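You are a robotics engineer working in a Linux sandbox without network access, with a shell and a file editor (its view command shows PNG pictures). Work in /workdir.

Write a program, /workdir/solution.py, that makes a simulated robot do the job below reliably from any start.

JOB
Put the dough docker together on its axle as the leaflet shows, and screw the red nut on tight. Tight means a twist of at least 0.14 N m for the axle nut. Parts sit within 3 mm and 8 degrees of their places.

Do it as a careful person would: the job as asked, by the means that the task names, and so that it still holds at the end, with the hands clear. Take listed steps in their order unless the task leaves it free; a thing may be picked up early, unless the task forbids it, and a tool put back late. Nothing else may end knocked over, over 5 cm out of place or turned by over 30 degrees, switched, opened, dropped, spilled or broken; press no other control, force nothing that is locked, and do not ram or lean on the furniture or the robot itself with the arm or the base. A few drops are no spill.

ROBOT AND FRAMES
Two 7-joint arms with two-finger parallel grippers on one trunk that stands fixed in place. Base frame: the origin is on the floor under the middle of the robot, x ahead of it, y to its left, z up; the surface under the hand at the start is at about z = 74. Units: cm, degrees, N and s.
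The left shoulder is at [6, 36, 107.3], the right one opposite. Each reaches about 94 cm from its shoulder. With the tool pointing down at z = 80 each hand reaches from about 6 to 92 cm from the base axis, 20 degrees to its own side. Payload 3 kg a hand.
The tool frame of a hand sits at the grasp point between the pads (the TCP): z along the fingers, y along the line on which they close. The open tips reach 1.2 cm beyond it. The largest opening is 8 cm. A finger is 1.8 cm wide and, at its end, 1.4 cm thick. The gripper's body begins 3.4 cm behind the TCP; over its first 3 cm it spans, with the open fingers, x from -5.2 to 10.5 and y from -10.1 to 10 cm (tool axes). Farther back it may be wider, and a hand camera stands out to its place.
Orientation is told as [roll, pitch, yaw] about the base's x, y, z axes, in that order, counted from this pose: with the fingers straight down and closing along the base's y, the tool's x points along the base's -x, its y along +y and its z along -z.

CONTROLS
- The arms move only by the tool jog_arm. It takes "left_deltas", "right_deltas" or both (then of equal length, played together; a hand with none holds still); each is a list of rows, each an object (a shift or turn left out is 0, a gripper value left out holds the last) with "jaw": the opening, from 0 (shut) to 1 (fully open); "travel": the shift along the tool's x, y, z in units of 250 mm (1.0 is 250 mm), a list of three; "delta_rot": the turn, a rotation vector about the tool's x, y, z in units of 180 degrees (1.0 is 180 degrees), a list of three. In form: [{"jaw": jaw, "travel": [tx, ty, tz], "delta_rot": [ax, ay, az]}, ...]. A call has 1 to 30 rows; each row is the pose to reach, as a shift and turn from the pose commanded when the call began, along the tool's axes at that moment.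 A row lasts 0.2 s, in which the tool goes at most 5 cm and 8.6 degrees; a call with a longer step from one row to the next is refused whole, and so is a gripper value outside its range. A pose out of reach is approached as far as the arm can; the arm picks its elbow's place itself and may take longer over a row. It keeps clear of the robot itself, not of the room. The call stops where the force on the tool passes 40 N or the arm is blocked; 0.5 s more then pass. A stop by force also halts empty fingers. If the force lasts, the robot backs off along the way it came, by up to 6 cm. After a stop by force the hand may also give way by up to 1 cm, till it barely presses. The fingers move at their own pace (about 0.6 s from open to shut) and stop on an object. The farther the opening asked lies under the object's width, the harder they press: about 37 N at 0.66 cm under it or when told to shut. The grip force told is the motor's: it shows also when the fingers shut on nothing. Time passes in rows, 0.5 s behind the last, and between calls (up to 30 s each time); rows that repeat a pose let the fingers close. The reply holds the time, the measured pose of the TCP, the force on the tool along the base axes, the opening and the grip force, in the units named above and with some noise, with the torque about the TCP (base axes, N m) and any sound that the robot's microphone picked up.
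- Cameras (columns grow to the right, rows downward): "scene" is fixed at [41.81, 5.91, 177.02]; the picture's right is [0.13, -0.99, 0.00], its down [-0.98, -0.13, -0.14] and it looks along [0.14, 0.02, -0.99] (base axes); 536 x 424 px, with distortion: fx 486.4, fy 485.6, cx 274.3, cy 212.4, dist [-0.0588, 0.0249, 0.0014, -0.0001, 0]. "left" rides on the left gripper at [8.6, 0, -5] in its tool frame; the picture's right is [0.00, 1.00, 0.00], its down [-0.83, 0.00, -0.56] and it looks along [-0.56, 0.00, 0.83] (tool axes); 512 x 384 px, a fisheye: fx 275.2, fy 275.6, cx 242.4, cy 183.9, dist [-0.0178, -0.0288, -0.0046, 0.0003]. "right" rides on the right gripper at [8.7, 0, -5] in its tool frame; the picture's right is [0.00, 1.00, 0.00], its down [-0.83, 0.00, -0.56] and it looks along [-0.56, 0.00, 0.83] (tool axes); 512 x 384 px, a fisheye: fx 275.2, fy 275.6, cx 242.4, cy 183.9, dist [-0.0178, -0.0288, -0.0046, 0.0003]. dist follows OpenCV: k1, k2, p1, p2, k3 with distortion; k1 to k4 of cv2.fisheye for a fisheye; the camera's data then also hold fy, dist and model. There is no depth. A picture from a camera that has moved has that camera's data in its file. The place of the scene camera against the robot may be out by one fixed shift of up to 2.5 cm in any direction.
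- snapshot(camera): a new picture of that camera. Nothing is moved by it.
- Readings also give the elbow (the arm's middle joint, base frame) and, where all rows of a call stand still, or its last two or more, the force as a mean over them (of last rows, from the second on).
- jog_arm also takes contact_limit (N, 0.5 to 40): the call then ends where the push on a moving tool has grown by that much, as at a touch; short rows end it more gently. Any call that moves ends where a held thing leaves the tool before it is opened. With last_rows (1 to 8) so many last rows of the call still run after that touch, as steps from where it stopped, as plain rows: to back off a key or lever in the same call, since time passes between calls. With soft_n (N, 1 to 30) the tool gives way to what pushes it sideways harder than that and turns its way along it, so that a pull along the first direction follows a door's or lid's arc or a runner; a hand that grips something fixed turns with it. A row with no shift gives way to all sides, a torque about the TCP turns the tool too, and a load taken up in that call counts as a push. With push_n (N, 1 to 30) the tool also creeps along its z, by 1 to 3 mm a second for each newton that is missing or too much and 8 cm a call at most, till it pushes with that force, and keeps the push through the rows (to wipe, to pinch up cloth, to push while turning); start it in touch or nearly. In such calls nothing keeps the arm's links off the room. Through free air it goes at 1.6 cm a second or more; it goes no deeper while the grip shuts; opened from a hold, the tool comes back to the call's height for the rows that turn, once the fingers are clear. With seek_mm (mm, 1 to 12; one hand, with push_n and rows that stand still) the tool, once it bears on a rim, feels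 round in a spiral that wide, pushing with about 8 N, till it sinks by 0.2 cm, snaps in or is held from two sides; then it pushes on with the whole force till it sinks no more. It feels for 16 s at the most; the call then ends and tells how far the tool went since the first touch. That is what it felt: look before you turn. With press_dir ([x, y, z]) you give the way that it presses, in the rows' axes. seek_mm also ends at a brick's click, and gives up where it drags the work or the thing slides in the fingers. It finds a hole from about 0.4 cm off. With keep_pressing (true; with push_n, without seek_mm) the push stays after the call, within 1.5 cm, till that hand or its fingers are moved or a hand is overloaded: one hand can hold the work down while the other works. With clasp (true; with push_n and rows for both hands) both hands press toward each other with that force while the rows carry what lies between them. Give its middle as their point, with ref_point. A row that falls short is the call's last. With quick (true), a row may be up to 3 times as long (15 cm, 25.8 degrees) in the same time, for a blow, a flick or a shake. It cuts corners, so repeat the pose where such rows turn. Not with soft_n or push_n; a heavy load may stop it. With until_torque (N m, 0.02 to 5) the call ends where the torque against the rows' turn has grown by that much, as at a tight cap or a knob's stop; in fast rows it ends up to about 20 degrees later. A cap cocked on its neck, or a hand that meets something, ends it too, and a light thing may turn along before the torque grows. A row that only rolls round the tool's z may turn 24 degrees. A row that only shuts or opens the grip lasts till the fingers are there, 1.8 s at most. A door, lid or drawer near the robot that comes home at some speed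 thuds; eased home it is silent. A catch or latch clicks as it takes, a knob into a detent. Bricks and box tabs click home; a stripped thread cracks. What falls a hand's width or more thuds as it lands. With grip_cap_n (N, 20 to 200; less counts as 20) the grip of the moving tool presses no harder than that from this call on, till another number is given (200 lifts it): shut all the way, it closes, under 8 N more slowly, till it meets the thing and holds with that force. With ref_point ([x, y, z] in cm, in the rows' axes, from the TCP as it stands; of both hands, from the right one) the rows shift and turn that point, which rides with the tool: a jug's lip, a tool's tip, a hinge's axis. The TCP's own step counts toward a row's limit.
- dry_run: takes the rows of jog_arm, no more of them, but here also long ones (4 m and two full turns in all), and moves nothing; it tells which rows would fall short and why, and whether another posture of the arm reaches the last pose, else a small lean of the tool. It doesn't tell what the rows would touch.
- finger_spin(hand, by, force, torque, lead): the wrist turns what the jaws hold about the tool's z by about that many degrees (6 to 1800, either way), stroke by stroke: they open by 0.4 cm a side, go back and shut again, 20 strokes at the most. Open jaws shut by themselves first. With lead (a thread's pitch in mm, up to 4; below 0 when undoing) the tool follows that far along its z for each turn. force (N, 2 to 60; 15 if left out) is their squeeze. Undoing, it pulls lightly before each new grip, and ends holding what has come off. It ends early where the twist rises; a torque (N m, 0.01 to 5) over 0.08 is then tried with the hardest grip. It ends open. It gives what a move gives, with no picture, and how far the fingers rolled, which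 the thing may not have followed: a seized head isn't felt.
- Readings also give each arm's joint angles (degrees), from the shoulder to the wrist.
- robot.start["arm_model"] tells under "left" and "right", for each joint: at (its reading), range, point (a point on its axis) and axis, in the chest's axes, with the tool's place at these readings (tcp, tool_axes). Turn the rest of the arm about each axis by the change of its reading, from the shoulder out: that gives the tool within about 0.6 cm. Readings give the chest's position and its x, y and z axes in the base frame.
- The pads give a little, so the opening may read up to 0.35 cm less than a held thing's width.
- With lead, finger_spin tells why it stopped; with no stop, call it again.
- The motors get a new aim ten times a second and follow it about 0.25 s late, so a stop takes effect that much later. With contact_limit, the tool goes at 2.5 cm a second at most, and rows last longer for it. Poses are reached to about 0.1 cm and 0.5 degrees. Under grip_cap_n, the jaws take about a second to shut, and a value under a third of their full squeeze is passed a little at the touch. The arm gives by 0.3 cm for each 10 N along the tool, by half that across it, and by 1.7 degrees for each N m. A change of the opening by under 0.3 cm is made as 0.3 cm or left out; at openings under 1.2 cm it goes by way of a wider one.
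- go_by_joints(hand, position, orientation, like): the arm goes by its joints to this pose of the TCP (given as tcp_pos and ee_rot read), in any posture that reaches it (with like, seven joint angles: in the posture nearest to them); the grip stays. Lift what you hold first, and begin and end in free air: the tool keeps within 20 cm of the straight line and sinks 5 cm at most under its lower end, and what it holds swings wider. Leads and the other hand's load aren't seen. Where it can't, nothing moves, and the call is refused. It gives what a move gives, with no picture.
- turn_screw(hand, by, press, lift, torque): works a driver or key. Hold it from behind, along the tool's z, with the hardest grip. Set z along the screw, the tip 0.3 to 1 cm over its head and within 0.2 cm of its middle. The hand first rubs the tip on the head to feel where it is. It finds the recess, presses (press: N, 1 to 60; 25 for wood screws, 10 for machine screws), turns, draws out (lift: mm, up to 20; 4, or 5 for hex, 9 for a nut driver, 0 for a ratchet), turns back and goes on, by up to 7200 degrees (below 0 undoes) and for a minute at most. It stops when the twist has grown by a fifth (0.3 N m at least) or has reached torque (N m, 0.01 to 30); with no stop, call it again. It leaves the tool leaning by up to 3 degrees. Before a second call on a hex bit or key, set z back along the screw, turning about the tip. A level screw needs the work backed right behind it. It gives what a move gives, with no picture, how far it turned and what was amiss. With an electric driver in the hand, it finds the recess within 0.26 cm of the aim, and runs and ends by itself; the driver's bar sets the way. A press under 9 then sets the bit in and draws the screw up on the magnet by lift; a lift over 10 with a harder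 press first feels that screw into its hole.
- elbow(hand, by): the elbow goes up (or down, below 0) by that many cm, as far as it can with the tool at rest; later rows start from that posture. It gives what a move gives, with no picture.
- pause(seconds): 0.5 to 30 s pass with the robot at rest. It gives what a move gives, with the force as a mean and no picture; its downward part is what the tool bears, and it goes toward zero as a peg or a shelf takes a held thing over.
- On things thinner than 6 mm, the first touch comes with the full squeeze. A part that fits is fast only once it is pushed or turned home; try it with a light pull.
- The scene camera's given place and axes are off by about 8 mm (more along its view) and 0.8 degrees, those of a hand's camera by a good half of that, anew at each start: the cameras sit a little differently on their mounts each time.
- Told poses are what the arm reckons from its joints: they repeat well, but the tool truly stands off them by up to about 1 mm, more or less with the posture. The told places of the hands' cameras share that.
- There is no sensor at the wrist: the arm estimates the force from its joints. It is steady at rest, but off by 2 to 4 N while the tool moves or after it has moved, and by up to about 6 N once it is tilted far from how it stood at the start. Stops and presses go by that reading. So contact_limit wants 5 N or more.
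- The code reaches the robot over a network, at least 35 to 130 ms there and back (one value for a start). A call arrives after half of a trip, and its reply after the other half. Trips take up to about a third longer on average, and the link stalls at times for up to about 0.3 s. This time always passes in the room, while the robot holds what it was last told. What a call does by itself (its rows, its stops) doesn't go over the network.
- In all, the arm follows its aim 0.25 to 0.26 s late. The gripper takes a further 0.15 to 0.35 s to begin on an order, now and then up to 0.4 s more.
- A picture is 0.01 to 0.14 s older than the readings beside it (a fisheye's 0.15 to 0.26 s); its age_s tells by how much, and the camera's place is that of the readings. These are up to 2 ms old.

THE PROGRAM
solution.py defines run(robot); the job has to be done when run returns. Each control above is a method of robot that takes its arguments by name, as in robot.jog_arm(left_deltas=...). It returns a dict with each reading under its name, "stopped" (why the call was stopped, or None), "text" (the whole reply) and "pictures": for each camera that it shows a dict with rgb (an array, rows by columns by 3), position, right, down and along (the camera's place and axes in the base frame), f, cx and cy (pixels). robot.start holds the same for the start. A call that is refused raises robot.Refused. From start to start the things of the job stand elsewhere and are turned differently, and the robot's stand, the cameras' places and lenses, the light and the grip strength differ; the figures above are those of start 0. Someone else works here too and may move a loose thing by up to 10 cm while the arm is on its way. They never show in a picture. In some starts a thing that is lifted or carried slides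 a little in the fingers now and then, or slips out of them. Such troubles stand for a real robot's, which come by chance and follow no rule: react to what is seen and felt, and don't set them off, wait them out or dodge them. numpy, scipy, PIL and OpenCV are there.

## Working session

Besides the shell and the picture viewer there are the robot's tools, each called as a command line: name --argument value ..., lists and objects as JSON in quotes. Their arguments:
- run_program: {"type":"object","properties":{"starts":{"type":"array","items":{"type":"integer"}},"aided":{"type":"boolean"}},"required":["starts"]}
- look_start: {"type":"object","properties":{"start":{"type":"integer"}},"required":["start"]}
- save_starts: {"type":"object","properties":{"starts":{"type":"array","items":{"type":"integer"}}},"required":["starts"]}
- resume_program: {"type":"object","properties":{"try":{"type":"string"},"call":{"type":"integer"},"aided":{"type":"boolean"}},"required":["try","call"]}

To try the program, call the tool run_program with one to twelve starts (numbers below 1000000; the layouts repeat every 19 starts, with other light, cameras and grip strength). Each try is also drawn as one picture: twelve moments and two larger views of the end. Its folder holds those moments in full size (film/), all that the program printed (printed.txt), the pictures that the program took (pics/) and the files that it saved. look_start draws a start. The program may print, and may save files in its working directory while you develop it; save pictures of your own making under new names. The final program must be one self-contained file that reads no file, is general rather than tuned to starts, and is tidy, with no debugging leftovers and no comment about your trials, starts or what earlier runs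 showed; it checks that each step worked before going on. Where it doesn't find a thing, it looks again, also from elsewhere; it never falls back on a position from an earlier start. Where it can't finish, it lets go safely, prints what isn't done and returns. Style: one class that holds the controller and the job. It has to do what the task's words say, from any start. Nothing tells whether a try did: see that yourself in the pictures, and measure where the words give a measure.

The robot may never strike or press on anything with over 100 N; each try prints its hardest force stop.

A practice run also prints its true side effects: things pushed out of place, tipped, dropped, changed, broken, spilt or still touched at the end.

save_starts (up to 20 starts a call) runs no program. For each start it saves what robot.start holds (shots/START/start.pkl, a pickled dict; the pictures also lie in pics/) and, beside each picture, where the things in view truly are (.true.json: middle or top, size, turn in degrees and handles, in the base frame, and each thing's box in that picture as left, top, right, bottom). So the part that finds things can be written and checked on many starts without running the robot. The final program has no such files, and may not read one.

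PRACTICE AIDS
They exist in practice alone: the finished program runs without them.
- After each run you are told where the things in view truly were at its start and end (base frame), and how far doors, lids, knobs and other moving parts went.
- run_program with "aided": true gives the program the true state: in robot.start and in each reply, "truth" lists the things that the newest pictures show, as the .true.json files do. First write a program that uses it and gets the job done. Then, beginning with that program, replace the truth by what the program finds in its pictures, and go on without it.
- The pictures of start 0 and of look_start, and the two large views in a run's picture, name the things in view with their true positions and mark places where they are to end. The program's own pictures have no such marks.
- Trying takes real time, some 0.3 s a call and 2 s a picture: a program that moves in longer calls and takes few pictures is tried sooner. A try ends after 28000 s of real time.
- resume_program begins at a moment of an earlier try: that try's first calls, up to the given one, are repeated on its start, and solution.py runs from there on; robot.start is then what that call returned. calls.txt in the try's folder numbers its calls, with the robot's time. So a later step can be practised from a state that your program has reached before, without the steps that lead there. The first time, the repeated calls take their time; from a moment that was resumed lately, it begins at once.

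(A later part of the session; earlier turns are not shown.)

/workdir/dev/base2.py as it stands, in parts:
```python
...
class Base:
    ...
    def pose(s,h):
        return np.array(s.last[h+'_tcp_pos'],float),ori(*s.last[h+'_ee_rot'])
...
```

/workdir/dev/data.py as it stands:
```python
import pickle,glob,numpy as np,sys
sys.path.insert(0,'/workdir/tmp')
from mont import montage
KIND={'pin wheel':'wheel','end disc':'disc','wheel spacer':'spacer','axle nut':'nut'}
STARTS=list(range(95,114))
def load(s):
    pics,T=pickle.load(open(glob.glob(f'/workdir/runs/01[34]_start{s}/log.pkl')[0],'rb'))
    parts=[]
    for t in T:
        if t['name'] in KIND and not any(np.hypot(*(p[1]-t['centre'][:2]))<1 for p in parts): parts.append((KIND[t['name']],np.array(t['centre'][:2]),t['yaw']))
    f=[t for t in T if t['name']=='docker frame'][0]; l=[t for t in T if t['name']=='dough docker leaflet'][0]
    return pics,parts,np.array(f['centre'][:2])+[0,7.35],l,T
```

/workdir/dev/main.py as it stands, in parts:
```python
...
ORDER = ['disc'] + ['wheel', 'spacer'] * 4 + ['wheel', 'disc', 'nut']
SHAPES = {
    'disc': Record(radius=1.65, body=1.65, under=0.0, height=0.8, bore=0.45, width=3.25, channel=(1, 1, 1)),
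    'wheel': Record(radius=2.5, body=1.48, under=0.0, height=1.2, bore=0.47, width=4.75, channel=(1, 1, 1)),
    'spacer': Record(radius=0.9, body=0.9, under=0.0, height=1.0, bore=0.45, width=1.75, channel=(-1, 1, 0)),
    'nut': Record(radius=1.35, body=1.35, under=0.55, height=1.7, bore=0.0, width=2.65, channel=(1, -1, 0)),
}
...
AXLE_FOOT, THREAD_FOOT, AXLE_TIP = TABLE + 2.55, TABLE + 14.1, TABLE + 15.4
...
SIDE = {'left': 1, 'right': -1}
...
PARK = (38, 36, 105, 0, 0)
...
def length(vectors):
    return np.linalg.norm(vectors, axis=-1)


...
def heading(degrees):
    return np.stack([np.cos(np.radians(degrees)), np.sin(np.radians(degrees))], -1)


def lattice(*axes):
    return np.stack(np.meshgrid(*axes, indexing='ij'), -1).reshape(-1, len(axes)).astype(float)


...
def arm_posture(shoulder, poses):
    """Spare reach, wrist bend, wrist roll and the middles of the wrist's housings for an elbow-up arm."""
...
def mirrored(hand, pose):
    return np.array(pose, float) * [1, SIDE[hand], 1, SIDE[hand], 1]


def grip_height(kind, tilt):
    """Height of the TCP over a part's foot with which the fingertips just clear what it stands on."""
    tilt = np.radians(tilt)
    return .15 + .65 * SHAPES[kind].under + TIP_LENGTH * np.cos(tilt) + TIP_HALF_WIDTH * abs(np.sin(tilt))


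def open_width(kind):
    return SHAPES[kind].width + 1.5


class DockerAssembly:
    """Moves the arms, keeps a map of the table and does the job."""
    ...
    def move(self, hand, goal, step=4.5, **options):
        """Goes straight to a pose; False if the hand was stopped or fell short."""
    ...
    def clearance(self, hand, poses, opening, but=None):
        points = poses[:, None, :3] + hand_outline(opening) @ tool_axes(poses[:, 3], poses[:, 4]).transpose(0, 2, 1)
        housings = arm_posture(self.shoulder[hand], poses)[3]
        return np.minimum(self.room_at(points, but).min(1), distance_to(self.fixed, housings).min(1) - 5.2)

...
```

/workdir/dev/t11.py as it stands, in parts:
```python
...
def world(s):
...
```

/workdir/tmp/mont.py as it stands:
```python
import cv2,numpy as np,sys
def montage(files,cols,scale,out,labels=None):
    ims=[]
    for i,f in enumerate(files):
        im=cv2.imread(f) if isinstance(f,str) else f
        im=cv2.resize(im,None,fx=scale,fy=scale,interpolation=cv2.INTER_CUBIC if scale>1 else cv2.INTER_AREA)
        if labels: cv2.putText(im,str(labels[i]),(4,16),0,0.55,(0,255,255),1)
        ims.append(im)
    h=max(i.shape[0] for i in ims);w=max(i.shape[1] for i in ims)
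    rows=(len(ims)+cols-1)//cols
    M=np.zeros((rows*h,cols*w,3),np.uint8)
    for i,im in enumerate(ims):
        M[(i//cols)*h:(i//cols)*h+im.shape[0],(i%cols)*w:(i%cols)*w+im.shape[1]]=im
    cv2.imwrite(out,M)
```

```bash
cd /workdir; cat runs/016_start100/log.txt | grep -v "^time\|^left\|^right\|^$" | cut -c1-250
```

```text
start t=0.0 pos [53.52, 26.73, 115.38] rot [0.0, 0.0, 0.0] elbow [6.42, 35.28, 139.89] q [5.8, -13.8, 4.8, 121.5, 1.2, 72.2, 10.1] None
(52, 22, 102, 0, 18) t=1.4 pos [51.99, 21.98, 101.98] rot [0.1, 18.2, 0.1] elbow [15.01, 33.7, 138.6] q [8.0, 2.0, 7.3, 121.5, 4.5, 74.2, 13.5] None
(68, 14, 102, 0, 12) t=2.8 pos [68.0, 14.0, 102.06] rot [0.2, 12.2, 0.2] elbow [27.9, 30.1, 130.8] q [12.2, 29.5, 8.1, 82.7, -0.1, 79.5, 19.8] None
(74, 24, 102, 0, -5) t=3.9 pos [74.0, 23.92, 102.09] rot [-0.1, -4.9, -0.3] elbow [26.51, 33.12, 132.49] q [6.4, 24.8, 4.5, 93.0, -3.1, 57.5, 11.7] None
(68, 26, 102, -80, 15) t=6.7 pos [68.03, 26.03, 102.0] rot [0.0, 15.1, -80.1] elbow [24.41, 33.59, 134.19] q [1.8, 20.1, 12.6, 98.8, -19.4, 68.9, -58.0] None
(38, 36, 105, 0, 0) t=10.2 pos [38.12, 36.0, 105.08] rot [0.0, -0.1, 0.0] elbow [-8.41, 33.08, 136.49] q [-7.5, -41.2, 7.2, 159.0, 5.4, 62.0, -4.5] None
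elbow 10 t=11.1 pos [38.12, 36.0, 105.06] rot [0.0, -0.1, 0.0] elbow [-8.41, 33.08, 136.49] q [-7.5, -41.2, 7.2, 159.0, 5.4, 62.0, -4.5] None
(63, 1, 100, 0, 0) t=14.4 pos [63.03, 1.14, 100.1] rot [0.0, -0.1, 0.0] elbow [26.0, 29.11, 132.18] q [9.0, 26.8, 26.5, 95.0, -13.3, 61.2, 39.5] None
(63, 1, 100, -45, 0) t=16.9 pos [62.97, 0.97, 100.08] rot [0.2, -0.1, -44.9] elbow [26.88, 30.41, 131.69] q [2.5, 28.8, 34.7, 94.7, -18.3, 62.1, -2.4] None
(63, 1, 100, -90, 0) t=18.7 pos [63.0, 0.98, 100.04] rot [-0.3, 0.0, -90.3] elbow [27.9, 31.59, 131.1] q [-2.7, 31.2, 41.4, 94.0, -22.2, 63.6, -45.6] None
(63, 1, 100, -180, 0) t=21.7 pos [62.97, 1.0, 99.96] rot [-0.1, -0.2, 179.7] elbow [30.1, 34.61, 129.3] q [-13.1, 38.2, 56.3, 93.4, -33.9, 67.4, -129.1] None
elbow 10 t=23.0 pos [62.99, 0.96, 100.07] rot [0.0, -0.2, 179.9] elbow [27.09, 30.49, 131.62] q [1.7, 29.3, 35.8, 94.3, -18.7, 62.7, -137.4] None
(63, 1, 100, 0, 0) t=28.4 pos [63.01, 1.05, 100.01] rot [-0.1, -0.1, 0.0] elbow [24.28, 26.4, 132.62] q [24.2, 24.7, 8.5, 95.3, -4.1, 60.1, 34.0] None
elbow 10 t=29.2 pos [63.03, 1.02, 100.02] rot [0.0, -0.1, -0.1] elbow [24.28, 26.4, 132.62] q [24.2, 24.8, 8.5, 95.2, -4.2, 60.2, 33.9] None
(50, 30, 90, -150, 0) t=33.8 pos [49.99, 29.95, 90.03] rot [0.3, 0.1, -150.2] elbow [14.11, 34.9, 138.89] q [-3.5, -0.1, 11.3, 148.2, 0.3, 31.7, -142.7] None
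elbow 10 t=34.7 pos [49.97, 29.96, 90.03] rot [0.2, 0.1, -149.9] elbow [14.11, 34.9, 138.89] q [-3.5, -0.1, 11.3, 148.2, 0.2, 31.8, -142.3] None
(63, 1, 100, 0, 0) t=39.3 pos [62.97, 1.01, 99.99] rot [-0.1, -0.1, 0.1] elbow [24.3, 26.5, 132.59] q [23.9, 24.7, 9.0, 95.3, -4.3, 60.2, 34.3] None
elbow 10 t=40.1 pos [62.99, 1.03, 100.08] rot [-0.1, -0.1, 0.1] elbow [24.3, 26.5, 132.59] q [23.8, 24.7, 9.0, 95.3, -4.3, 60.2, 34.2] None
(50, -10, 100, 0, 0) t=41.3 pos [54.75, -5.94, 100.02] rot [-0.1, -0.2, 0.1] elbow [21.19, 25.21, 134.1] q [30.1, 20.4, 11.8, 102.1, -4.9, 57.8, 43.9] None
elbow 10 t=42.2 pos [54.8, -5.91, 100.01] rot [-0.1, -0.1, 0.1] elbow [21.3, 25.18, 134.12] q [30.1, 20.4, 11.9, 102.1, -4.8, 57.9, 43.8] None
(70, 30, 100, 0, 0) t=44.5 pos [70.02, 29.95, 100.07] rot [-0.1, 0.4, -0.2] elbow [24.59, 34.29, 134.09] q [5.1, 20.3, 0.3, 101.6, 0.0, 58.5, 5.1] None
elbow 10 t=45.4 pos [70.03, 29.95, 100.04] rot [0.1, 0.3, -0.1] elbow [24.59, 34.29, 134.09] q [5.2, 20.3, 0.2, 101.7, -0.1, 58.4, 5.4] None
(38, 36, 105, 0, 0) t=47.8 pos [38.05, 36.01, 105.14] rot [0.1, 0.1, -0.1] elbow [-8.39, 36.79, 136.59] q [2.2, -40.9, -2.0, 158.8, -1.6, 62.2, 1.2] None
elbow 10 t=48.7 pos [38.13, 36.01, 105.13] rot [0.1, 0.3, -0.1] elbow [-8.3, 36.8, 136.6] q [2.2, -40.7, -2.0, 158.7, -1.6, 62.3, 1.3] None
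```

```bash
cd /workdir; python - <<'EOF'
import pickle,glob
for f in sorted(glob.glob('shots/*/start.pkl'),key=lambda f:int(f.split('/')[1])):
    s=pickle.load(open(f,'rb')); print(f.split('/')[1], s['left_tcp_pos'], s['left_joint angles'], s['right_joint angles'], s['chest position'])
EOF
cat dev/main.py dev/debug.py > solution.py; cat >> solution.py <<'EOF'
ORDER[:]=[]
EOF
```

```text
0 [54.96, 31.38, 108.19] [1.5, -10.0, 3.7, 128.3, 0.7, 61.7, 4.9] [14.8, -10.4, 5.3, 128.3, 1.1, 62.0, 19.5] [-0.01, 0.0, 107.32]
1 [54.33, 25.37, 109.29] [6.3, -10.0, 5.8, 126.6, 1.2, 63.3, 11.6] [4.4, 0.6, 0.2, 113.7, 0.0, 65.7, 4.5] [0.01, -0.0, 107.31]
2 [49.76, 17.54, 111.47] [14.9, -14.4, 7.5, 127.8, 2.0, 66.5, 21.2] [6.0, 4.9, 4.9, 100.1, -0.4, 75.1, 10.9] [0.01, -0.0, 107.28]
3 [64.74, 22.54, 107.61] [7.3, 9.3, 6.0, 105.9, -1.1, 64.9, 13.7] [9.1, -14.9, 7.9, 135.5, 2.4, 59.2, 15.5] [0.0, -0.0, 107.3]
4 [55.14, 18.71, 107.97] [14.2, -4.9, 5.1, 123.0, 0.5, 61.9, 19.1] [11.2, -18.7, 8.6, 133.6, 3.0, 64.9, 18.0] [-0.01, -0.01, 107.28]
5 [54.35, 26.18, 115.27] [5.9, -12.2, 5.1, 120.0, 1.1, 72.0, 10.6] [9.2, 14.0, 4.6, 103.5, -1.3, 62.6, 14.3] [-0.0, -0.01, 107.33]
6 [53.37, 30.27, 106.35] [1.5, -11.5, 5.2, 132.7, 1.2, 58.8, 5.9] [14.6, -7.3, 5.9, 115.8, 0.8, 71.4, 20.2] [0.01, 0.01, 107.3]
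7 [50.53, 29.85, 111.05] [2.8, -18.7, 4.7, 132.7, 1.6, 66.0, 6.6] [14.5, 8.7, 5.1, 110.7, -0.9, 60.7, 20.0] [-0.01, 0.0, 107.3]
8 [56.17, 23.81, 106.04] [6.5, -4.7, 7.1, 125.7, 0.7, 58.9, 13.3] [5.5, -15.0, 5.4, 135.5, 1.6, 59.4, 9.8] [0.01, 0.01, 107.31]
9 [59.11, 18.29, 110.65] [13.0, 0.7, 5.4, 112.4, -0.1, 66.9, 18.5] [2.9, -5.7, -0.3, 121.2, 0.0, 64.5, 2.6] [0.01, -0.01, 107.31]
10 [50.61, 27.7, 114.76] [3.8, -19.0, 6.0, 127.5, 2.1, 71.5, 8.8] [4.6, 0.1, 1.9, 115.8, 0.0, 64.0, 6.5] [-0.01, 0.01, 107.29]
11 [57.09, 21.59, 107.46] [9.9, -3.0, 5.7, 121.5, 0.3, 61.4, 15.5] [10.4, -2.2, 4.8, 112.7, 0.2, 69.5, 15.0] [-0.01, -0.0, 107.29]
12 [45.25, 28.45, 111.63] [4.5, -28.1, 5.6, 139.9, 2.9, 68.0, 8.5] [12.6, 11.4, 4.4, 97.5, -0.9, 71.2, 17.2] [-0.0, -0.03, 107.28]
13 [54.69, 28.15, 106.2] [5.6, -8.7, 3.5, 130.0, 0.6, 58.6, 8.7] [8.4, -8.2, 5.8, 121.8, 0.8, 66.4, 13.8] [-0.0, -0.02, 107.3]
14 [64.35, 26.18, 113.14] [6.0, 5.7, 3.7, 102.4, -0.4, 71.9, 9.9] [3.5, -9.9, 4.8, 130.2, 0.9, 59.6, 7.7] [0.01, -0.02, 107.29]
15 [54.38, 36.57, 115.16] [-0.2, -13.7, -0.3, 121.8, -0.2, 71.9, -0.5] [20.2, 6.0, 5.1, 110.9, -0.6, 63.1, 25.5] [-0.01, -0.0, 107.3]
16 [56.46, 27.45, 114.74] [5.4, -8.8, 3.9, 117.2, 0.6, 71.5, 8.9] [8.6, 4.5, 4.7, 106.2, -0.4, 69.2, 13.5] [0.01, -0.0, 107.29]
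17 [42.05, 31.43, 114.26] [3.6, -35.5, 3.0, 141.7, 1.8, 73.7, 5.5] [19.2, 2.9, 4.3, 107.9, -0.2, 69.2, 23.5] [0.0, 0.0, 107.31]
18 [61.75, 32.66, 105.15] [4.6, 2.9, -1.2, 117.9, 0.0, 59.2, 3.4] [5.5, -11.0, 4.9, 121.4, 1.0, 69.6, 10.0] [0.0, -0.01, 107.3]
```

run_program --starts '[95]'

```text
start 95: the program ran to its end; ended at 97 s after 72 calls; force stops 0; side effects: none; picture: runs/017_start95/film.png
truly, at the start (base frame, cm): end disc middle [69.5, 10.7, 74.4], turned -173.0 degrees; pin wheel middle [51.6, -20.1, 74.6], turned -120.0 degrees; wheel spacer middle [56.2, 12.1, 74.5], turned 8.0 degrees; pin wheel middle [49.7, 29.7, 74.6], turned -41.0 degrees; wheel spacer middle [57.5, 8.5, 74.5], turned 13.0 degrees; pin wheel middle [49.8, 11.4, 74.6], turned 67.0 degrees; wheel spacer middle [54.3, -7.0, 74.5], turned -157.0 degrees; pin wheel middle [61.1, 17.9, 74.6], turned 85.0 degrees; wheel spacer middle [74.3, -6.7, 74.5], turned -58.0 degrees; pin wheel middle [73.1, 2.0, 74.6], turned 48.0 degrees; end disc middle [72.9, 30.1, 74.4], turned -106.0 degrees; axle nut middle [53.2, -11.2, 74.9], turned -172.0 degrees; docker frame middle [63.3, -6.3, 82.8], turned -90.0 degrees; stone spring middle [55.3, -36.5, 74.8], turned -90.0 degrees; crank washer middle [62.3, -36.5, 74.2], turned -90.0 degrees; stone casing middle [63.8, -43.5, 76.6], turned -90.0 degrees
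truly, at the end (base frame, cm): end disc middle [69.5, 10.7, 74.4], turned -173.0 degrees; pin wheel middle [51.6, -20.1, 74.6], turned -120.0 degrees; wheel spacer middle [56.2, 12.1, 74.5], turned 8.0 degrees; pin wheel middle [49.7, 29.7, 74.6], turned -41.0 degrees; wheel spacer middle [57.5, 8.5, 74.5], turned 13.0 degrees; pin wheel middle [49.8, 11.4, 74.6], turned 67.0 degrees; wheel spacer middle [54.3, -7.0, 74.5], turned -157.0 degrees; pin wheel middle [61.1, 17.9, 74.6], turned 85.0 degrees; wheel spacer middle [74.3, -6.7, 74.5], turned -58.0 degrees; pin wheel middle [73.1, 2.0, 74.6], turned 48.0 degrees; end disc middle [72.9, 30.1, 74.4], turned -106.0 degrees; axle nut middle [53.2, -11.2, 74.9], turned -172.0 degrees; stone spring middle [55.3, -36.5, 74.8], turned -90.0 degrees; docker frame middle [63.3, -6.3, 82.8], turned -90.0 degrees; bed stone middle [55.3, -43.5, 74.8], turned -90.0 degrees; cork pad middle [55.3, -51.5, 74.4], turned -90.0 degrees
```

```bash
cd /workdir; cat > dev/elb.py <<'EOF'
import pickle,sys
R=pickle.load(open(sys.argv[1]+'/readings.pkl','rb'))
for n,name,h,kw,r in R:
    if name in('jog_arm','elbow','go_by_joints') and h==sys.argv[2] and int(sys.argv[3])<=n<=int(sys.argv[4]): print(n,r[h+'_tcp_pos'],r[h+'_ee_rot'],r[h+'_elbow'],r[h+'_joint angles'],(r['stopped'] or '')[:70])
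EOF
python dev/elb.py runs/017_start95 left 0 80
```

```text
1 [50.12, 27.4, 115.59] [0.0, 0.0, 0.0] [2.9, 35.3, 139.8] [3.9, -19.9, 6.3, 127.0, 2.2, 72.8, 9.2] 
2 [51.06, 24.65, 115.61] [0.1, 17.8, 0.0] [10.81, 34.52, 139.61] [4.7, -5.9, 7.4, 110.4, 4.3, 93.0, 11.5] 
3 [51.98, 21.97, 115.66] [0.2, 17.8, 0.1] [12.19, 34.1, 139.31] [6.0, -3.1, 8.8, 107.1, 4.8, 93.2, 14.3] 
4 [52.0, 21.94, 102.03] [0.1, 17.9, 0.0] [14.99, 33.7, 138.6] [6.3, 1.9, 9.0, 121.6, 4.5, 73.9, 13.5] 
7 [67.95, 13.98, 102.05] [0.4, 12.3, 0.3] [28.0, 30.31, 130.69] [11.0, 29.7, 9.7, 82.6, -1.0, 79.8, 20.4] 
10 [70.97, 18.96, 102.02] [-0.2, -5.0, -0.2] [24.81, 32.08, 133.7] [8.4, 21.5, 7.5, 98.3, -4.7, 55.6, 17.5] 
11 [74.0, 24.01, 101.99] [-0.2, -4.9, -0.2] [26.61, 33.3, 132.51] [5.0, 24.9, 6.1, 93.1, -3.9, 57.3, 12.1] 
14 [70.98, 24.94, 101.96] [-0.1, -5.1, -0.2] [24.01, 33.79, 134.5] [4.3, 19.2, 6.1, 101.8, -3.4, 54.1, 11.7] 
15 [67.99, 25.95, 101.94] [-0.2, 15.1, -80.5] [24.48, 33.7, 134.11] [1.1, 20.3, 13.5, 98.6, -19.7, 69.2, -58.1] 
18 [68.06, 25.97, 104.95] [-0.2, 15.0, -80.2] [23.82, 33.71, 134.59] [1.1, 18.9, 13.7, 96.2, -18.9, 72.8, -59.1] 
19 [53.05, 30.96, 104.9] [0.0, 15.0, -80.3] [9.29, 34.3, 139.79] [-1.9, -8.7, 12.5, 131.2, -13.7, 63.1, -63.1] 
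20 [38.05, 35.95, 105.0] [-0.1, 0.0, 0.1] [-8.41, 31.28, 136.31] [-11.9, -41.8, 11.5, 159.0, 8.7, 62.5, -7.2] 
41 [63.23, 1.1, 104.99] [0.0, 0.3, -0.1] [25.7, 30.01, 132.63] [4.6, 26.0, 32.5, 90.2, -14.6, 68.3, 39.9] 
42 [63.18, 1.11, 93.38] [-0.1, 0.2, -0.1] [28.8, 29.79, 129.79] [5.0, 33.3, 30.9, 97.4, -19.9, 55.0, 43.2] 
45 [63.23, 1.13, 93.41] [0.0, 0.2, -45.2] [29.72, 31.09, 129.2] [-0.4, 35.5, 37.6, 96.9, -25.1, 56.5, 1.1] 
48 [63.2, 1.13, 93.37] [0.1, 0.2, -90.0] [30.79, 32.88, 128.3] [-6.5, 38.9, 45.6, 96.5, -32.1, 58.4, -39.8] 
51 [63.2, 1.15, 93.38] [0.0, -0.1, 180.0] [32.99, 36.11, 125.69] [-15.4, 47.2, 59.0, 95.3, -44.3, 64.0, -123.7] 
54 [63.29, 1.14, 105.02] [0.1, -0.1, -179.9] [30.4, 36.0, 129.01] [-17.9, 40.8, 66.0, 88.8, -37.9, 75.6, -127.2] 
55 [52.01, 16.39, 104.93] [0.2, 0.2, -100.5] [13.59, 41.4, 138.62] [-89.0, 16.4, 115.2, 129.3, -17.6, 59.0, -64.1] stopped in row 12 (left hand): the arm was blocked (forearm on somethi
69 [52.04, 16.34, 105.06] [0.2, 0.2, -100.6] [13.61, 41.51, 138.6] [-88.9, 16.5, 115.2, 129.1, -17.8, 59.1, -64.1] 
70 [51.54, 16.76, 105.05] [0.3, 0.5, -97.6] [13.3, 42.2, 138.49] [-90.7, 17.8, 116.9, 130.2, -19.1, 59.3, -60.3] stopped in row 2 (left hand): the arm was blocked (forearm on somethin
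```

```bash
cd /workdir; cat dev/main.py > solution.py; cat >> solution.py <<'EOF'


def run(robot):
    j=DockerAssembly(robot); L=[]
    def show(tag):
        r=j.reading
        L.append(f"{tag} t={r['time']} pos {r[h+'_tcp_pos']} rot {r[h+'_ee_rot']} elbow {r[h+'_elbow']} q {r[h+'_joint angles']} {r['stopped']}")
    def go(p):
        j.move(h,mirrored(h,p)); show(str(p))
    def fix():
        q=j.reading[h+'_joint angles']; p=j.pose[h]; roll=arm_posture(j.shoulder[h],p[None])[2][0]
        like=[roll-SIDE[h]*p[3],q[1],0,q[3],0,q[5],roll]
        try:
            j.reading=robot.go_by_joints(hand=h,position=p[:3].tolist(),orientation=[0,p[4],(p[3]+180)%360-180],like=[float(x) for x in like]); show(f'  fix {np.round(like)}'); L.append('    '+j.reading['text'].split('time')[0][:200])
        except robot.Refused as e: L.append(f'refused {e}')
    for h in ('right','left'):
        go(PARK); fix()
    for h in ('left','right'):
        go((63,1,100,0,0)); fix()
        go((63,1,100,-180,0)); fix()
        go((50,25,100,0,0)); fix()
        go((72,10,100,-200,0)); fix()
        go((80,10,100,-200,30)); fix()
        go((70,20,100,-60,-25)); fix()
        go((70,20,100,60,25)); fix()
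        go(PARK); fix()
    open('log.txt','w').write('\n'.join(L)+'\n')
EOF
cd dev; cat > t12.py <<'EOF'
from data import *
import cv2
im=np.full((800,1500,3),255,np.uint8)
col=dict(wheel=(0,0,0),disc=(200,0,0),spacer=(0,160,0),nut=(0,0,255))
for s in STARTS:
    pics,parts,A,l,T=load(s)
    print(s,A,np.round(np.array(l['centre'][:2])-A,1),l['yaw'],end=' | ')
    for k,p,y in parts:
        d=p-A; cv2.circle(im,(int(400-d[1]*9),int(400-d[0]*9)),4,col[k],-1)
        cv2.circle(im,(int(1150-p[1]*8),int(900-p[0]*8)),4,col[k],-1)
cv2.rectangle(im,(int(400-3.5*9),int(400-3.5*9)),(int(400+16.6*9),int(400+3.5*9)),(0,120,200),1)
for r in (10,20,30): cv2.circle(im,(int(400+7.35*9),400),r*9,(200,200,200),1)
for sy in (-36,36):
    for r in (80,88): cv2.circle(im,(int(1150-sy*8),int(900-6*8)),r*8,(255,200,200),1)
cv2.imwrite('../tmp/a.png',im)
EOF
python t12.py
```

```text
95 [63.3   1.05] [28.4 -6.4] -93.0 | 96 [63.3   1.05] [26.9 -3.4] -90.0 | 97 [68.3   5.95] [30.4 -3.9] -90.0 | 98 [63.3   1.05] [30.4 -4. ] -90.0 | 99 [63.3   1.05] [30.3 -9.1] -90.0 | 100 [73.3   0.95] [ 29.8 -11.4] -89.0 | 101 [63.3   1.05] [29.9 -4.8] -89.0 | 102 [63.3   6.05] [ 28.6 -10. ] -88.0 | 103 [63.3   0.95] [29.6 -6.4] -89.0 | 104 [63.3  11.05] [30.4 -4.1] -90.0 | 105 [68.3   5.95] [ 27.9 -10.2] -91.0 | 106 [68.3   5.95] [28.4 -5.7] -90.0 | 107 [63.3  10.95] [30.4 -3.9] -90.0 | 108 [63.3   5.95] [28.5 -2. ] -90.0 | 109 [68.3   6.05] [30.4 -4. ] -90.0 | 110 [63.3  10.95] [ 27.4 -13. ] -85.0 | 111 [63.3   0.95] [27.1 -4.2] -88.0 | 112 [63.3   6.05] [29.4 -7.6] -91.0 | 113 [63.3   1.05] [ 29.6 -11.2] -90.0 | 
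```

run_program --starts '[100]'

```text
start 100: the program ran to its end; ended at 93 s after 36 calls; force stops 0; side effects: none; picture: runs/018_start100/film.png
truly, at the start (base frame, cm): end disc middle [64.7, 10.7, 74.4], turned -119.0 degrees; pin wheel middle [56.1, 12.3, 74.6], turned 84.0 degrees; wheel spacer middle [74.2, -29.2, 74.5], turned -83.0 degrees; pin wheel middle [69.8, 29.8, 74.6], turned 168.0 degrees; wheel spacer middle [64.8, -17.6, 74.5], turned 48.0 degrees; pin wheel middle [85.9, -1.0, 74.6], turned 65.0 degrees; wheel spacer middle [53.1, -12.3, 74.5], turned 4.0 degrees; pin wheel middle [85.2, 21.9, 74.6], turned 122.0 degrees; wheel spacer middle [66.8, -12.9, 74.5], turned 123.0 degrees; pin wheel middle [85.6, -9.4, 74.6], turned 77.0 degrees; end disc middle [61.9, -5.2, 74.4], turned -143.0 degrees; axle nut middle [73.0, 12.5, 74.9], turned 122.0 degrees; docker frame middle [73.3, -6.4, 82.8], turned -90.0 degrees
truly, at the end (base frame, cm): end disc middle [64.7, 10.7, 74.4], turned -119.0 degrees; pin wheel middle [56.1, 12.3, 74.6], turned 84.0 degrees; wheel spacer middle [74.2, -29.2, 74.5], turned -83.0 degrees; pin wheel middle [69.8, 29.8, 74.6], turned 168.0 degrees; wheel spacer middle [64.8, -17.6, 74.5], turned 48.0 degrees; pin wheel middle [85.9, -1.0, 74.6], turned 65.0 degrees; wheel spacer middle [53.1, -12.3, 74.5], turned 4.0 degrees; pin wheel middle [85.2, 21.9, 74.6], turned 122.0 degrees; wheel spacer middle [66.8, -12.9, 74.5], turned 123.0 degrees; pin wheel middle [85.6, -9.4, 74.6], turned 77.0 degrees; end disc middle [61.9, -5.2, 74.4], turned -143.0 degrees; axle nut middle [73.0, 12.5, 74.9], turned 122.0 degrees; stone spring middle [65.3, -36.5, 74.8], turned -90.0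 degrees; bed stone middle [65.3, -43.5, 74.8], turned -90.0 degrees; cork pad middle [65.3, -51.5, 74.4], turned -90.0 degrees
```

```bash
cd /workdir; cat runs/018_start100/log.txt | grep -v "^ *$" | cut -c1-250
```

```text
(38, 36, 105, 0, 0) t=1.8 pos [37.97, -36.01, 105.0] rot [0.2, 0.0, 0.0] elbow [-8.61, -37.11, 136.49] q [2.8, -41.2, -2.8, 159.3, -1.9, 61.9, 1.6] None
  fix [  0. -41.   0. 159.   0.  62.   0.] t=2.6 pos [38.04, -36.04, 104.99] rot [0.0, 0.1, 0.0] elbow [-8.51, -36.0, 136.58] q [0.0, -41.0, -0.1, 159.2, 0.0, 61.9, 0.0] None
(38, 36, 105, 0, 0) t=5.0 pos [38.06, 35.96, 104.98] rot [0.0, 0.0, 0.0] elbow [-8.49, 36.71, 136.61] q [1.8, -41.0, -1.7, 159.2, -1.3, 61.8, 1.1] None
  fix [ -0. -41.   0. 159.   0.  62.  -0.] t=6.5 pos [37.96, 36.02, 105.0] rot [0.0, 0.0, 0.0] elbow [-8.6, 36.1, 136.49] q [0.2, -41.2, -0.2, 159.3, -0.2, 61.8, 0.1] None
(63, 1, 100, 0, 0) t=9.1 pos [62.96, 0.97, 99.97] rot [0.2, 0.1, 0.0] elbow [25.27, 27.71, 132.31] q [16.4, 25.8, 17.9, 94.9, -8.8, 60.9, 36.9] None
  fix [32. 26.  0. 95.  0. 61. 32.] t=10.4 pos [62.99, 0.97, 100.01] rot [0.1, -0.1, 0.0] elbow [23.69, 25.3, 132.62] q [30.8, 24.6, 0.9, 95.2, -0.6, 60.2, 32.0] None
(63, 1, 100, -180, 0) t=15.8 pos [63.0, 0.99, 100.01] rot [-0.1, 0.1, 180.0] elbow [26.3, 29.3, 131.99] q [7.7, 27.3, 28.3, 94.8, -14.5, 61.5, -139.8] None
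  fix [  32.   27.    0.   95.    0.   62. -148.] t=17.2 pos [63.01, 1.01, 100.03] rot [0.1, -0.2, 180.0] elbow [23.81, 25.51, 132.6] q [29.4, 24.7, 2.4, 95.0, -0.9, 60.4, -148.0] None
(50, 25, 100, 0, 0) t=22.6 pos [49.98, 25.02, 99.98] rot [0.1, 0.1, 0.0] elbow [8.51, 36.4, 139.89] q [23.5, -10.7, -9.4, 141.9, -2.5, 48.8, 15.9] None
  fix [ 14. -11.   0. 142.   0.  49.  14.] t=23.8 pos [49.97, 24.98, 99.98] rot [0.2, 0.1, -0.2] elbow [8.29, 35.8, 139.89] q [17.4, -10.6, -3.3, 141.9, -1.0, 48.8, 14.7] None
(72, 10, 100, -200, 0) t=29.7 pos [71.96, 10.03, 99.95] rot [-0.1, -0.2, 160.0] elbow [29.1, 29.38, 129.38] q [11.4, 33.1, 13.2, 82.6, -7.9, 65.4, -174.2] None
  fix [  21.   33.    0.   83.    0.   65. -179.] t=30.9 pos [72.01, 9.99, 99.98] rot [0.0, -0.1, 160.2] elbow [28.4, 27.61, 129.5] q [19.7, 32.5, 2.3, 82.7, -1.4, 65.0, -177.5] None
(80, 10, 100, -200, 30) t=32.2 pos [79.99, 10.04, 100.07] rot [-0.1, 30.1, 160.0] elbow [29.21, 28.5, 128.99] q [16.9, 33.6, 2.8, 91.7, -2.4, 24.6, -179.3] None
  fix [  19.   34.    0.   92.    0.   25. -181.] t=33.0 pos [79.99, 10.06, 100.05] rot [-0.1, 30.2, 160.0] elbow [29.19, 28.5, 129.08] q [16.9, 33.6, 2.8, 91.9, -2.5, 24.4, -179.2] None
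(70, 20, 100, -60, -25) t=37.8 pos [69.96, 19.99, 99.98] rot [0.2, -25.2, -60.0] elbow [22.3, 30.7, 135.11] q [24.9, 17.3, -14.4, 111.7, 36.9, 39.8, -74.6] None
  fix [  8.  17.   0. 112.   0.  40. -52.] t=39.7 pos [70.0, 19.99, 99.97] rot [-0.1, -24.7, -59.9] elbow [23.3, 35.59, 135.01] q [-9.0, 17.9, 21.7, 112.5, 20.6, 36.0, -64.3] None
(70, 20, 100, 60, 25) t=44.0 pos [70.01, 20.03, 100.01] rot [0.0, 24.9, 60.0] elbow [28.32, 33.08, 131.01] q [7.1, 28.8, 0.9, 88.5, 23.5, 73.9, 59.1] None
  fix [ 6. 29.  0. 88.  0. 74. 66.] t=45.2 pos [70.0, 19.98, 99.98] rot [0.0, 24.9, 59.9] elbow [28.59, 35.59, 130.89] q [-4.7, 29.6, 15.7, 89.0, 16.4, 72.1, 63.1] None
(38, 36, 105, 0, 0) t=48.3 pos [38.11, 35.99, 104.98] rot [0.2, 0.1, 0.1] elbow [-8.29, 33.59, 136.61] q [-6.1, -40.9, 5.9, 158.9, 4.2, 62.0, -3.5] None
  fix [ -0. -41.   0. 159.   0.  62.  -0.] t=50.0 pos [38.01, 36.03, 105.0] rot [0.1, 0.1, 0.1] elbow [-8.51, 36.01, 136.6] q [-0.1, -40.9, 0.1, 159.1, -0.1, 62.0, 0.1] None
(63, 1, 100, 0, 0) t=52.7 pos [62.99, -0.97, 99.98] rot [-0.1, 0.2, 0.0] elbow [25.3, -27.7, 132.39] q [16.3, 25.7, 18.0, 94.9, -8.8, 60.9, 36.9] None
  fix [32. 26.  0. 95.  0. 61. 32.] t=54.0 pos [63.03, -1.0, 100.01] rot [0.1, 0.1, 0.0] elbow [23.71, -25.29, 132.61] q [30.8, 24.7, 0.8, 95.0, -0.3, 60.4, 31.7] None
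(63, 1, 100, -180, 0) t=59.4 pos [62.96, -0.97, 99.98] rot [0.1, -0.1, -179.9] elbow [26.29, -29.3, 131.98] q [7.7, 27.3, 28.3, 94.8, -14.3, 61.6, -139.9] None
  fix [  32.   27.    0.   95.    0.   62. -148.] t=60.9 pos [63.0, -0.97, 99.96] rot [0.0, 0.0, 179.8] elbow [23.8, -25.51, 132.59] q [29.8, 24.6, 2.0, 95.1, -1.0, 60.3, -147.7] None
(50, 25, 100, 0, 0) t=66.2 pos [49.95, -24.97, 99.95] rot [-0.1, -0.2, -0.2] elbow [8.4, -36.41, 139.9] q [23.8, -10.9, -9.6, 142.2, -2.6, 48.5, 16.3] None
  fix [ 14. -11.   0. 142.   0.  48.  14.] t=67.4 pos [50.02, -25.07, 99.99] rot [-0.1, -0.2, -0.1] elbow [8.21, -35.39, 139.91] q [13.9, -10.7, 0.1, 142.1, -0.1, 48.4, 14.2] None
(72, 10, 100, -200, 0) t=73.3 pos [72.03, -10.0, 99.99] rot [0.0, -0.1, -159.7] elbow [29.39, -29.89, 129.29] q [9.2, 33.4, 16.0, 82.5, -9.6, 65.5, -173.6] None
  fix [  22.   33.    0.   82.    0.   66. -178.] t=74.5 pos [72.03, -10.0, 100.0] rot [-0.1, 0.0, -160.0] elbow [28.4, -27.59, 129.61] q [19.7, 32.4, 2.2, 82.9, -1.2, 64.8, -177.9] None
(80, 10, 100, -200, 30) t=76.0 pos [80.02, -10.01, 100.03] rot [0.0, 29.9, -159.8] elbow [29.19, -28.51, 129.01] q [16.9, 33.7, 2.8, 91.5, -2.2, 24.9, -179.6] None
  fix [  19.   34.    0.   92.    0.   25. -181.] t=76.8 pos [80.02, -10.0, 100.01] rot [0.0, 29.9, -159.8] elbow [29.19, -28.51, 129.01] q [16.9, 33.7, 2.8, 91.6, -2.2, 24.9, -179.6] None
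(70, 20, 100, -60, -25) t=81.5 pos [70.05, -20.03, 99.91] rot [0.3, -25.0, 59.7] elbow [22.41, -30.61, 134.99] q [25.0, 17.6, -14.7, 111.2, 36.9, 40.6, -74.3] None
  fix [  8.  18.   0. 111.   0.  41. -52.] t=83.4 pos [69.96, -20.0, 100.01] rot [0.0, -24.9, 59.9] elbow [23.18, -35.61, 135.01] q [-9.0, 17.8, 21.8, 112.7, 20.9, 35.8, -64.5] None
(70, 20, 100, 60, 25) t=87.6 pos [69.96, -19.99, 100.0] rot [-0.3, 25.1, -60.0] elbow [28.29, -33.1, 130.91] q [7.2, 29.0, 0.9, 88.3, 23.5, 74.3, 59.1] None
  fix [ 6. 29.  0. 88.  0. 74. 66.] t=88.8 pos [69.97, -20.02, 99.98] rot [-0.2, 25.0, -59.8] elbow [28.7, -35.61, 130.81] q [-4.7, 29.7, 15.6, 88.8, 16.3, 72.5, 63.0] None
(38, 36, 105, 0, 0) t=91.9 pos [38.09, -36.03, 105.12] rot [0.0, 0.0, -0.2] elbow [-8.5, -33.71, 136.5] q [-6.0, -41.2, 5.7, 158.9, 4.3, 62.2, -3.5] None
  fix [  0. -41.   0. 159.   0.  62.   0.] t=92.9 pos [38.04, -36.04, 105.03] rot [0.0, 0.1, -0.2] elbow [-8.51, -35.99, 136.59] q [-0.1, -41.0, 0.1, 159.1, 0.1, 62.0, 0.2] None
```

View /workdir/tmp/a.png

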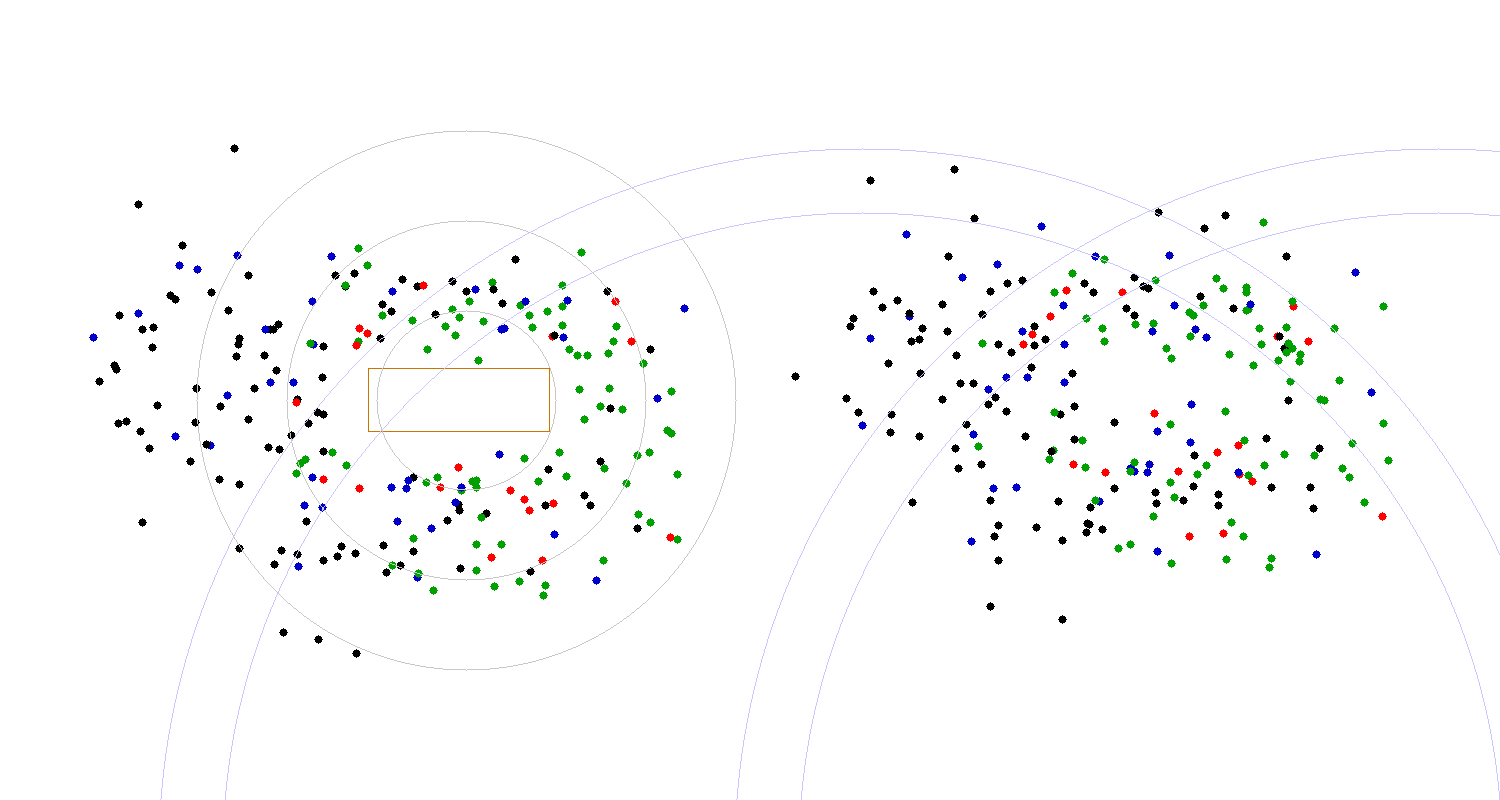

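```bash
cd /workdir/dev; export OMP_NUM_THREADS=1 OPENBLAS_NUM_THREADS=1; cat > t13.py <<'EOF'
from t11 import *
import main
for s,kind,xy in [(100,'wheel',(85.9,-1)),(102,'wheel',(91.2,24.4)),(112,'spacer',(67.8,-2.8)),(96,'spacer',(69,-2.1))]:
    j,info=world(s); j.stack.top=AXLE_FOOT+3
    part=min(j.parts,key=lambda p:length(p.foot[:2]-xy))
    print(s,kind,part.foot,np.degrees(part.spin)%30,[ (b.middle,b.way) for b in j.fixed[-1:]])
    for hand in SIDE:
        ch=lattice(np.arange(-240,241,10),np.arange(-35,50,5),[0,.5,1,1.8] if kind=='wheel' else [0,.5]); yaw,tilt,short=ch.T
        to_middle = (.6 * SHAPES[part.kind].height - grip_height(part.kind, tilt)) * np.tan(np.radians(tilt))
        p = part.foot[:2] + (short - to_middle)[:, None] * heading(yaw)
        poses = np.column_stack([p, part.foot[2] + grip_height(part.kind, tilt), yaw, tilt])
        spare,bend,roll,H=arm_posture(j.shoulder[hand],poses)
        ok=(spare>.25)&(roll>-200)&(roll<110)
        if not ok.any(): continue
        room=np.zeros(len(poses)); room[ok]=j.clearance(hand,poses[ok],open_width(kind),part)
        for i in np.argsort(-room)[:4]: print('  ',hand,ch[i],'room %.1f spare %.1f bend %.0f roll %.0f'%(room[i],spare[i],bend[i],roll[i]))
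EOF
python t13.py
```

```text
100 wheel [85.9 -1.  74. ] 4.343502421726191 [(array([102.9, -10.8]), array([1., 0.]))]
   left [80. 25.  1.] room 0.0 spare -6.4 bend 76 roll 99
   left [80.  10.   0.5] room 0.0 spare -7.2 bend 79 roll 102
   left [80. 10.  1.] room 0.0 spare -7.1 bend 79 roll 102
   left [80.  10.   1.8] room 0.0 spare -7.0 bend 79 roll 102
   right [210.   25.    0.5] room 1.3 spare 0.3 bend 47 roll -187
   right [200.   25.    0.5] room 1.1 spare 0.4 bend 46 roll -176
   right [220.  30.   0.] room 1.1 spare 0.6 bend 40 roll -198
   right [210.  30.   0.] room 1.0 spare 0.8 bend 38 roll -187
102 wheel [91.2 24.4 74. ] 16.78727584479209 [(array([91.7, -3.9]), array([1. , 0.1]))]
   left [-50. -35.   0.] room 2.0 spare 0.6 bend 43 roll -47
   left [-50.  -35.    0.5] room 1.6 spare 0.3 bend 45 roll -46
   left [-40. -35.   0.] room 0.6 spare 1.6 bend 34 roll -35
   left [-40. -30.   0.] room 0.3 spare 0.9 bend 43 roll -35
112 spacer [67.8 -2.8 74. ] 16.138089244550457 [(array([92.4, -1.6]), array([ 1., -0.]))]
   left [ 0. 20.  0.] room 0.0 spare 0.3 bend 95 roll 29
   left [ 0. 10.  0.] room 0.0 spare 3.7 bend 73 roll 31
   left [80.  15.   0.5] room 0.0 spare 8.6 bend 48 roll 108
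   left [ 90.  -35.    0.5] room 0.0 spare -0.9 bend 105 roll 130
   right [ 0.  25.   0.5] room 0.4 spare 0.5 bend 99 roll 25
   right [ 0.  20.   0.5] room 0.1 spare 2.4 bend 87 roll 25
   right [ 0. 25.  0.] room 0.1 spare 1.0 bend 97 roll 25
   right [180. -25.   0.] room 0.1 spare 1.0 bend 97 roll -155
96 spacer [69.  -2.1 74. ] 20.177208695149414 [(array([90.1, -2.4]), array([1., 0.]))]
   left [-170.  -20.    0.] room 0.7 spare 0.3 bend 93 roll -143
   left [-170.  -15.    0.] room 0.6 spare 1.9 bend 82 roll -142
   left [-180.  -15.    0.] room 0.6 spare 1.3 bend 85 roll -151
   left [30.  25.   0.5] room 0.3 spare 0.8 bend 88 roll 55
   right [180. -20.   0.] room 1.0 spare 1.5 bend 90 roll -154
   right [190. -20.   0.] room 0.7 spare 1.0 bend 93 roll -164
   right [170. -20.   0.] room 0.7 spare 2.1 bend 86 roll -145
   right [180.  -20.    0.5] room 0.7 spare 1.9 bend 88 roll -154
```

```bash
cd /workdir; ls runs/015_start97/film runs/015_start97/pics | head -40; python - <<'EOF'
import pickle,numpy as np
from scipy.spatial.transform import Rotation as R
s=pickle.load(open('shots/0/start.pkl','rb')); m=s['arm_model']['left']; print(m.keys()); print(m['range'])
def fk(q):
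    p=np.array(m['tcp'],float); A=np.array(m['tool_axes'],float)
    for i in range(6,-1,-1):
        r=R.from_rotvec(np.array(m['axis'][i])*np.radians(q[i]-m['at'][i])).as_matrix(); p=r@(p-m['point'][i])+m['point'][i]
    return p
for a,b in [([7.7,27.3,28.3,94.8,-14.5,61.5,-139.8],[29.4,24.7,2.4,95.0,-0.9,60.4,-148.0]),([24.9,17.3,-14.4,111.7,36.9,39.8,-74.6],[-9.0,17.9,21.7,112.5,20.6,36.0,-64.3]),([-15.4,47.2,59.0,95.3,-44.3,64.0,-123.7],[31,31,0,98,0,51,-148])]:
    a,b=np.array(a),np.array(b); print(np.round(fk((a+b)/2)-(fk(a)+fk(b))/2,2))
EOF
```

```text
runs/015_start97/film:
00_0s.png
01_24s.png
02_58s.png
03_86s.png
04_116s.png
05_146s.png
06_192s.png
07_237s.png
08_294s.png
09_366s.png
10_481s.png
11_671s.png

runs/015_start97/pics:
000_left.json
000_left.png
000_right.json
000_right.png
000_scene.json
000_scene.png
007_left.json
007_left.png
010_left.json
010_left.png
015_left.json
015_left.png
020_left.json
020_left.png
031_right.json
031_right.png
034_right.json
034_right.png
039_right.json
039_right.png
044_right.json
044_right.png
053_left.json
053_left.png
057_left.json
dict_keys(['at', 'range', 'point', 'axis', 'slides', 'tcp', 'tool_axes'])
[[-164.0, 164.0], [-99.0, 99.0], [-164.0, 164.0], [6.0, 174.0], [-164.0, 164.0], [-33.0, 179.0], [-209.0, 119.0]]
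[-0.16  0.01 -0.68]
[-0.15  0.09 -0.96]
[-2.78 -0.51 -5.4 ]
```

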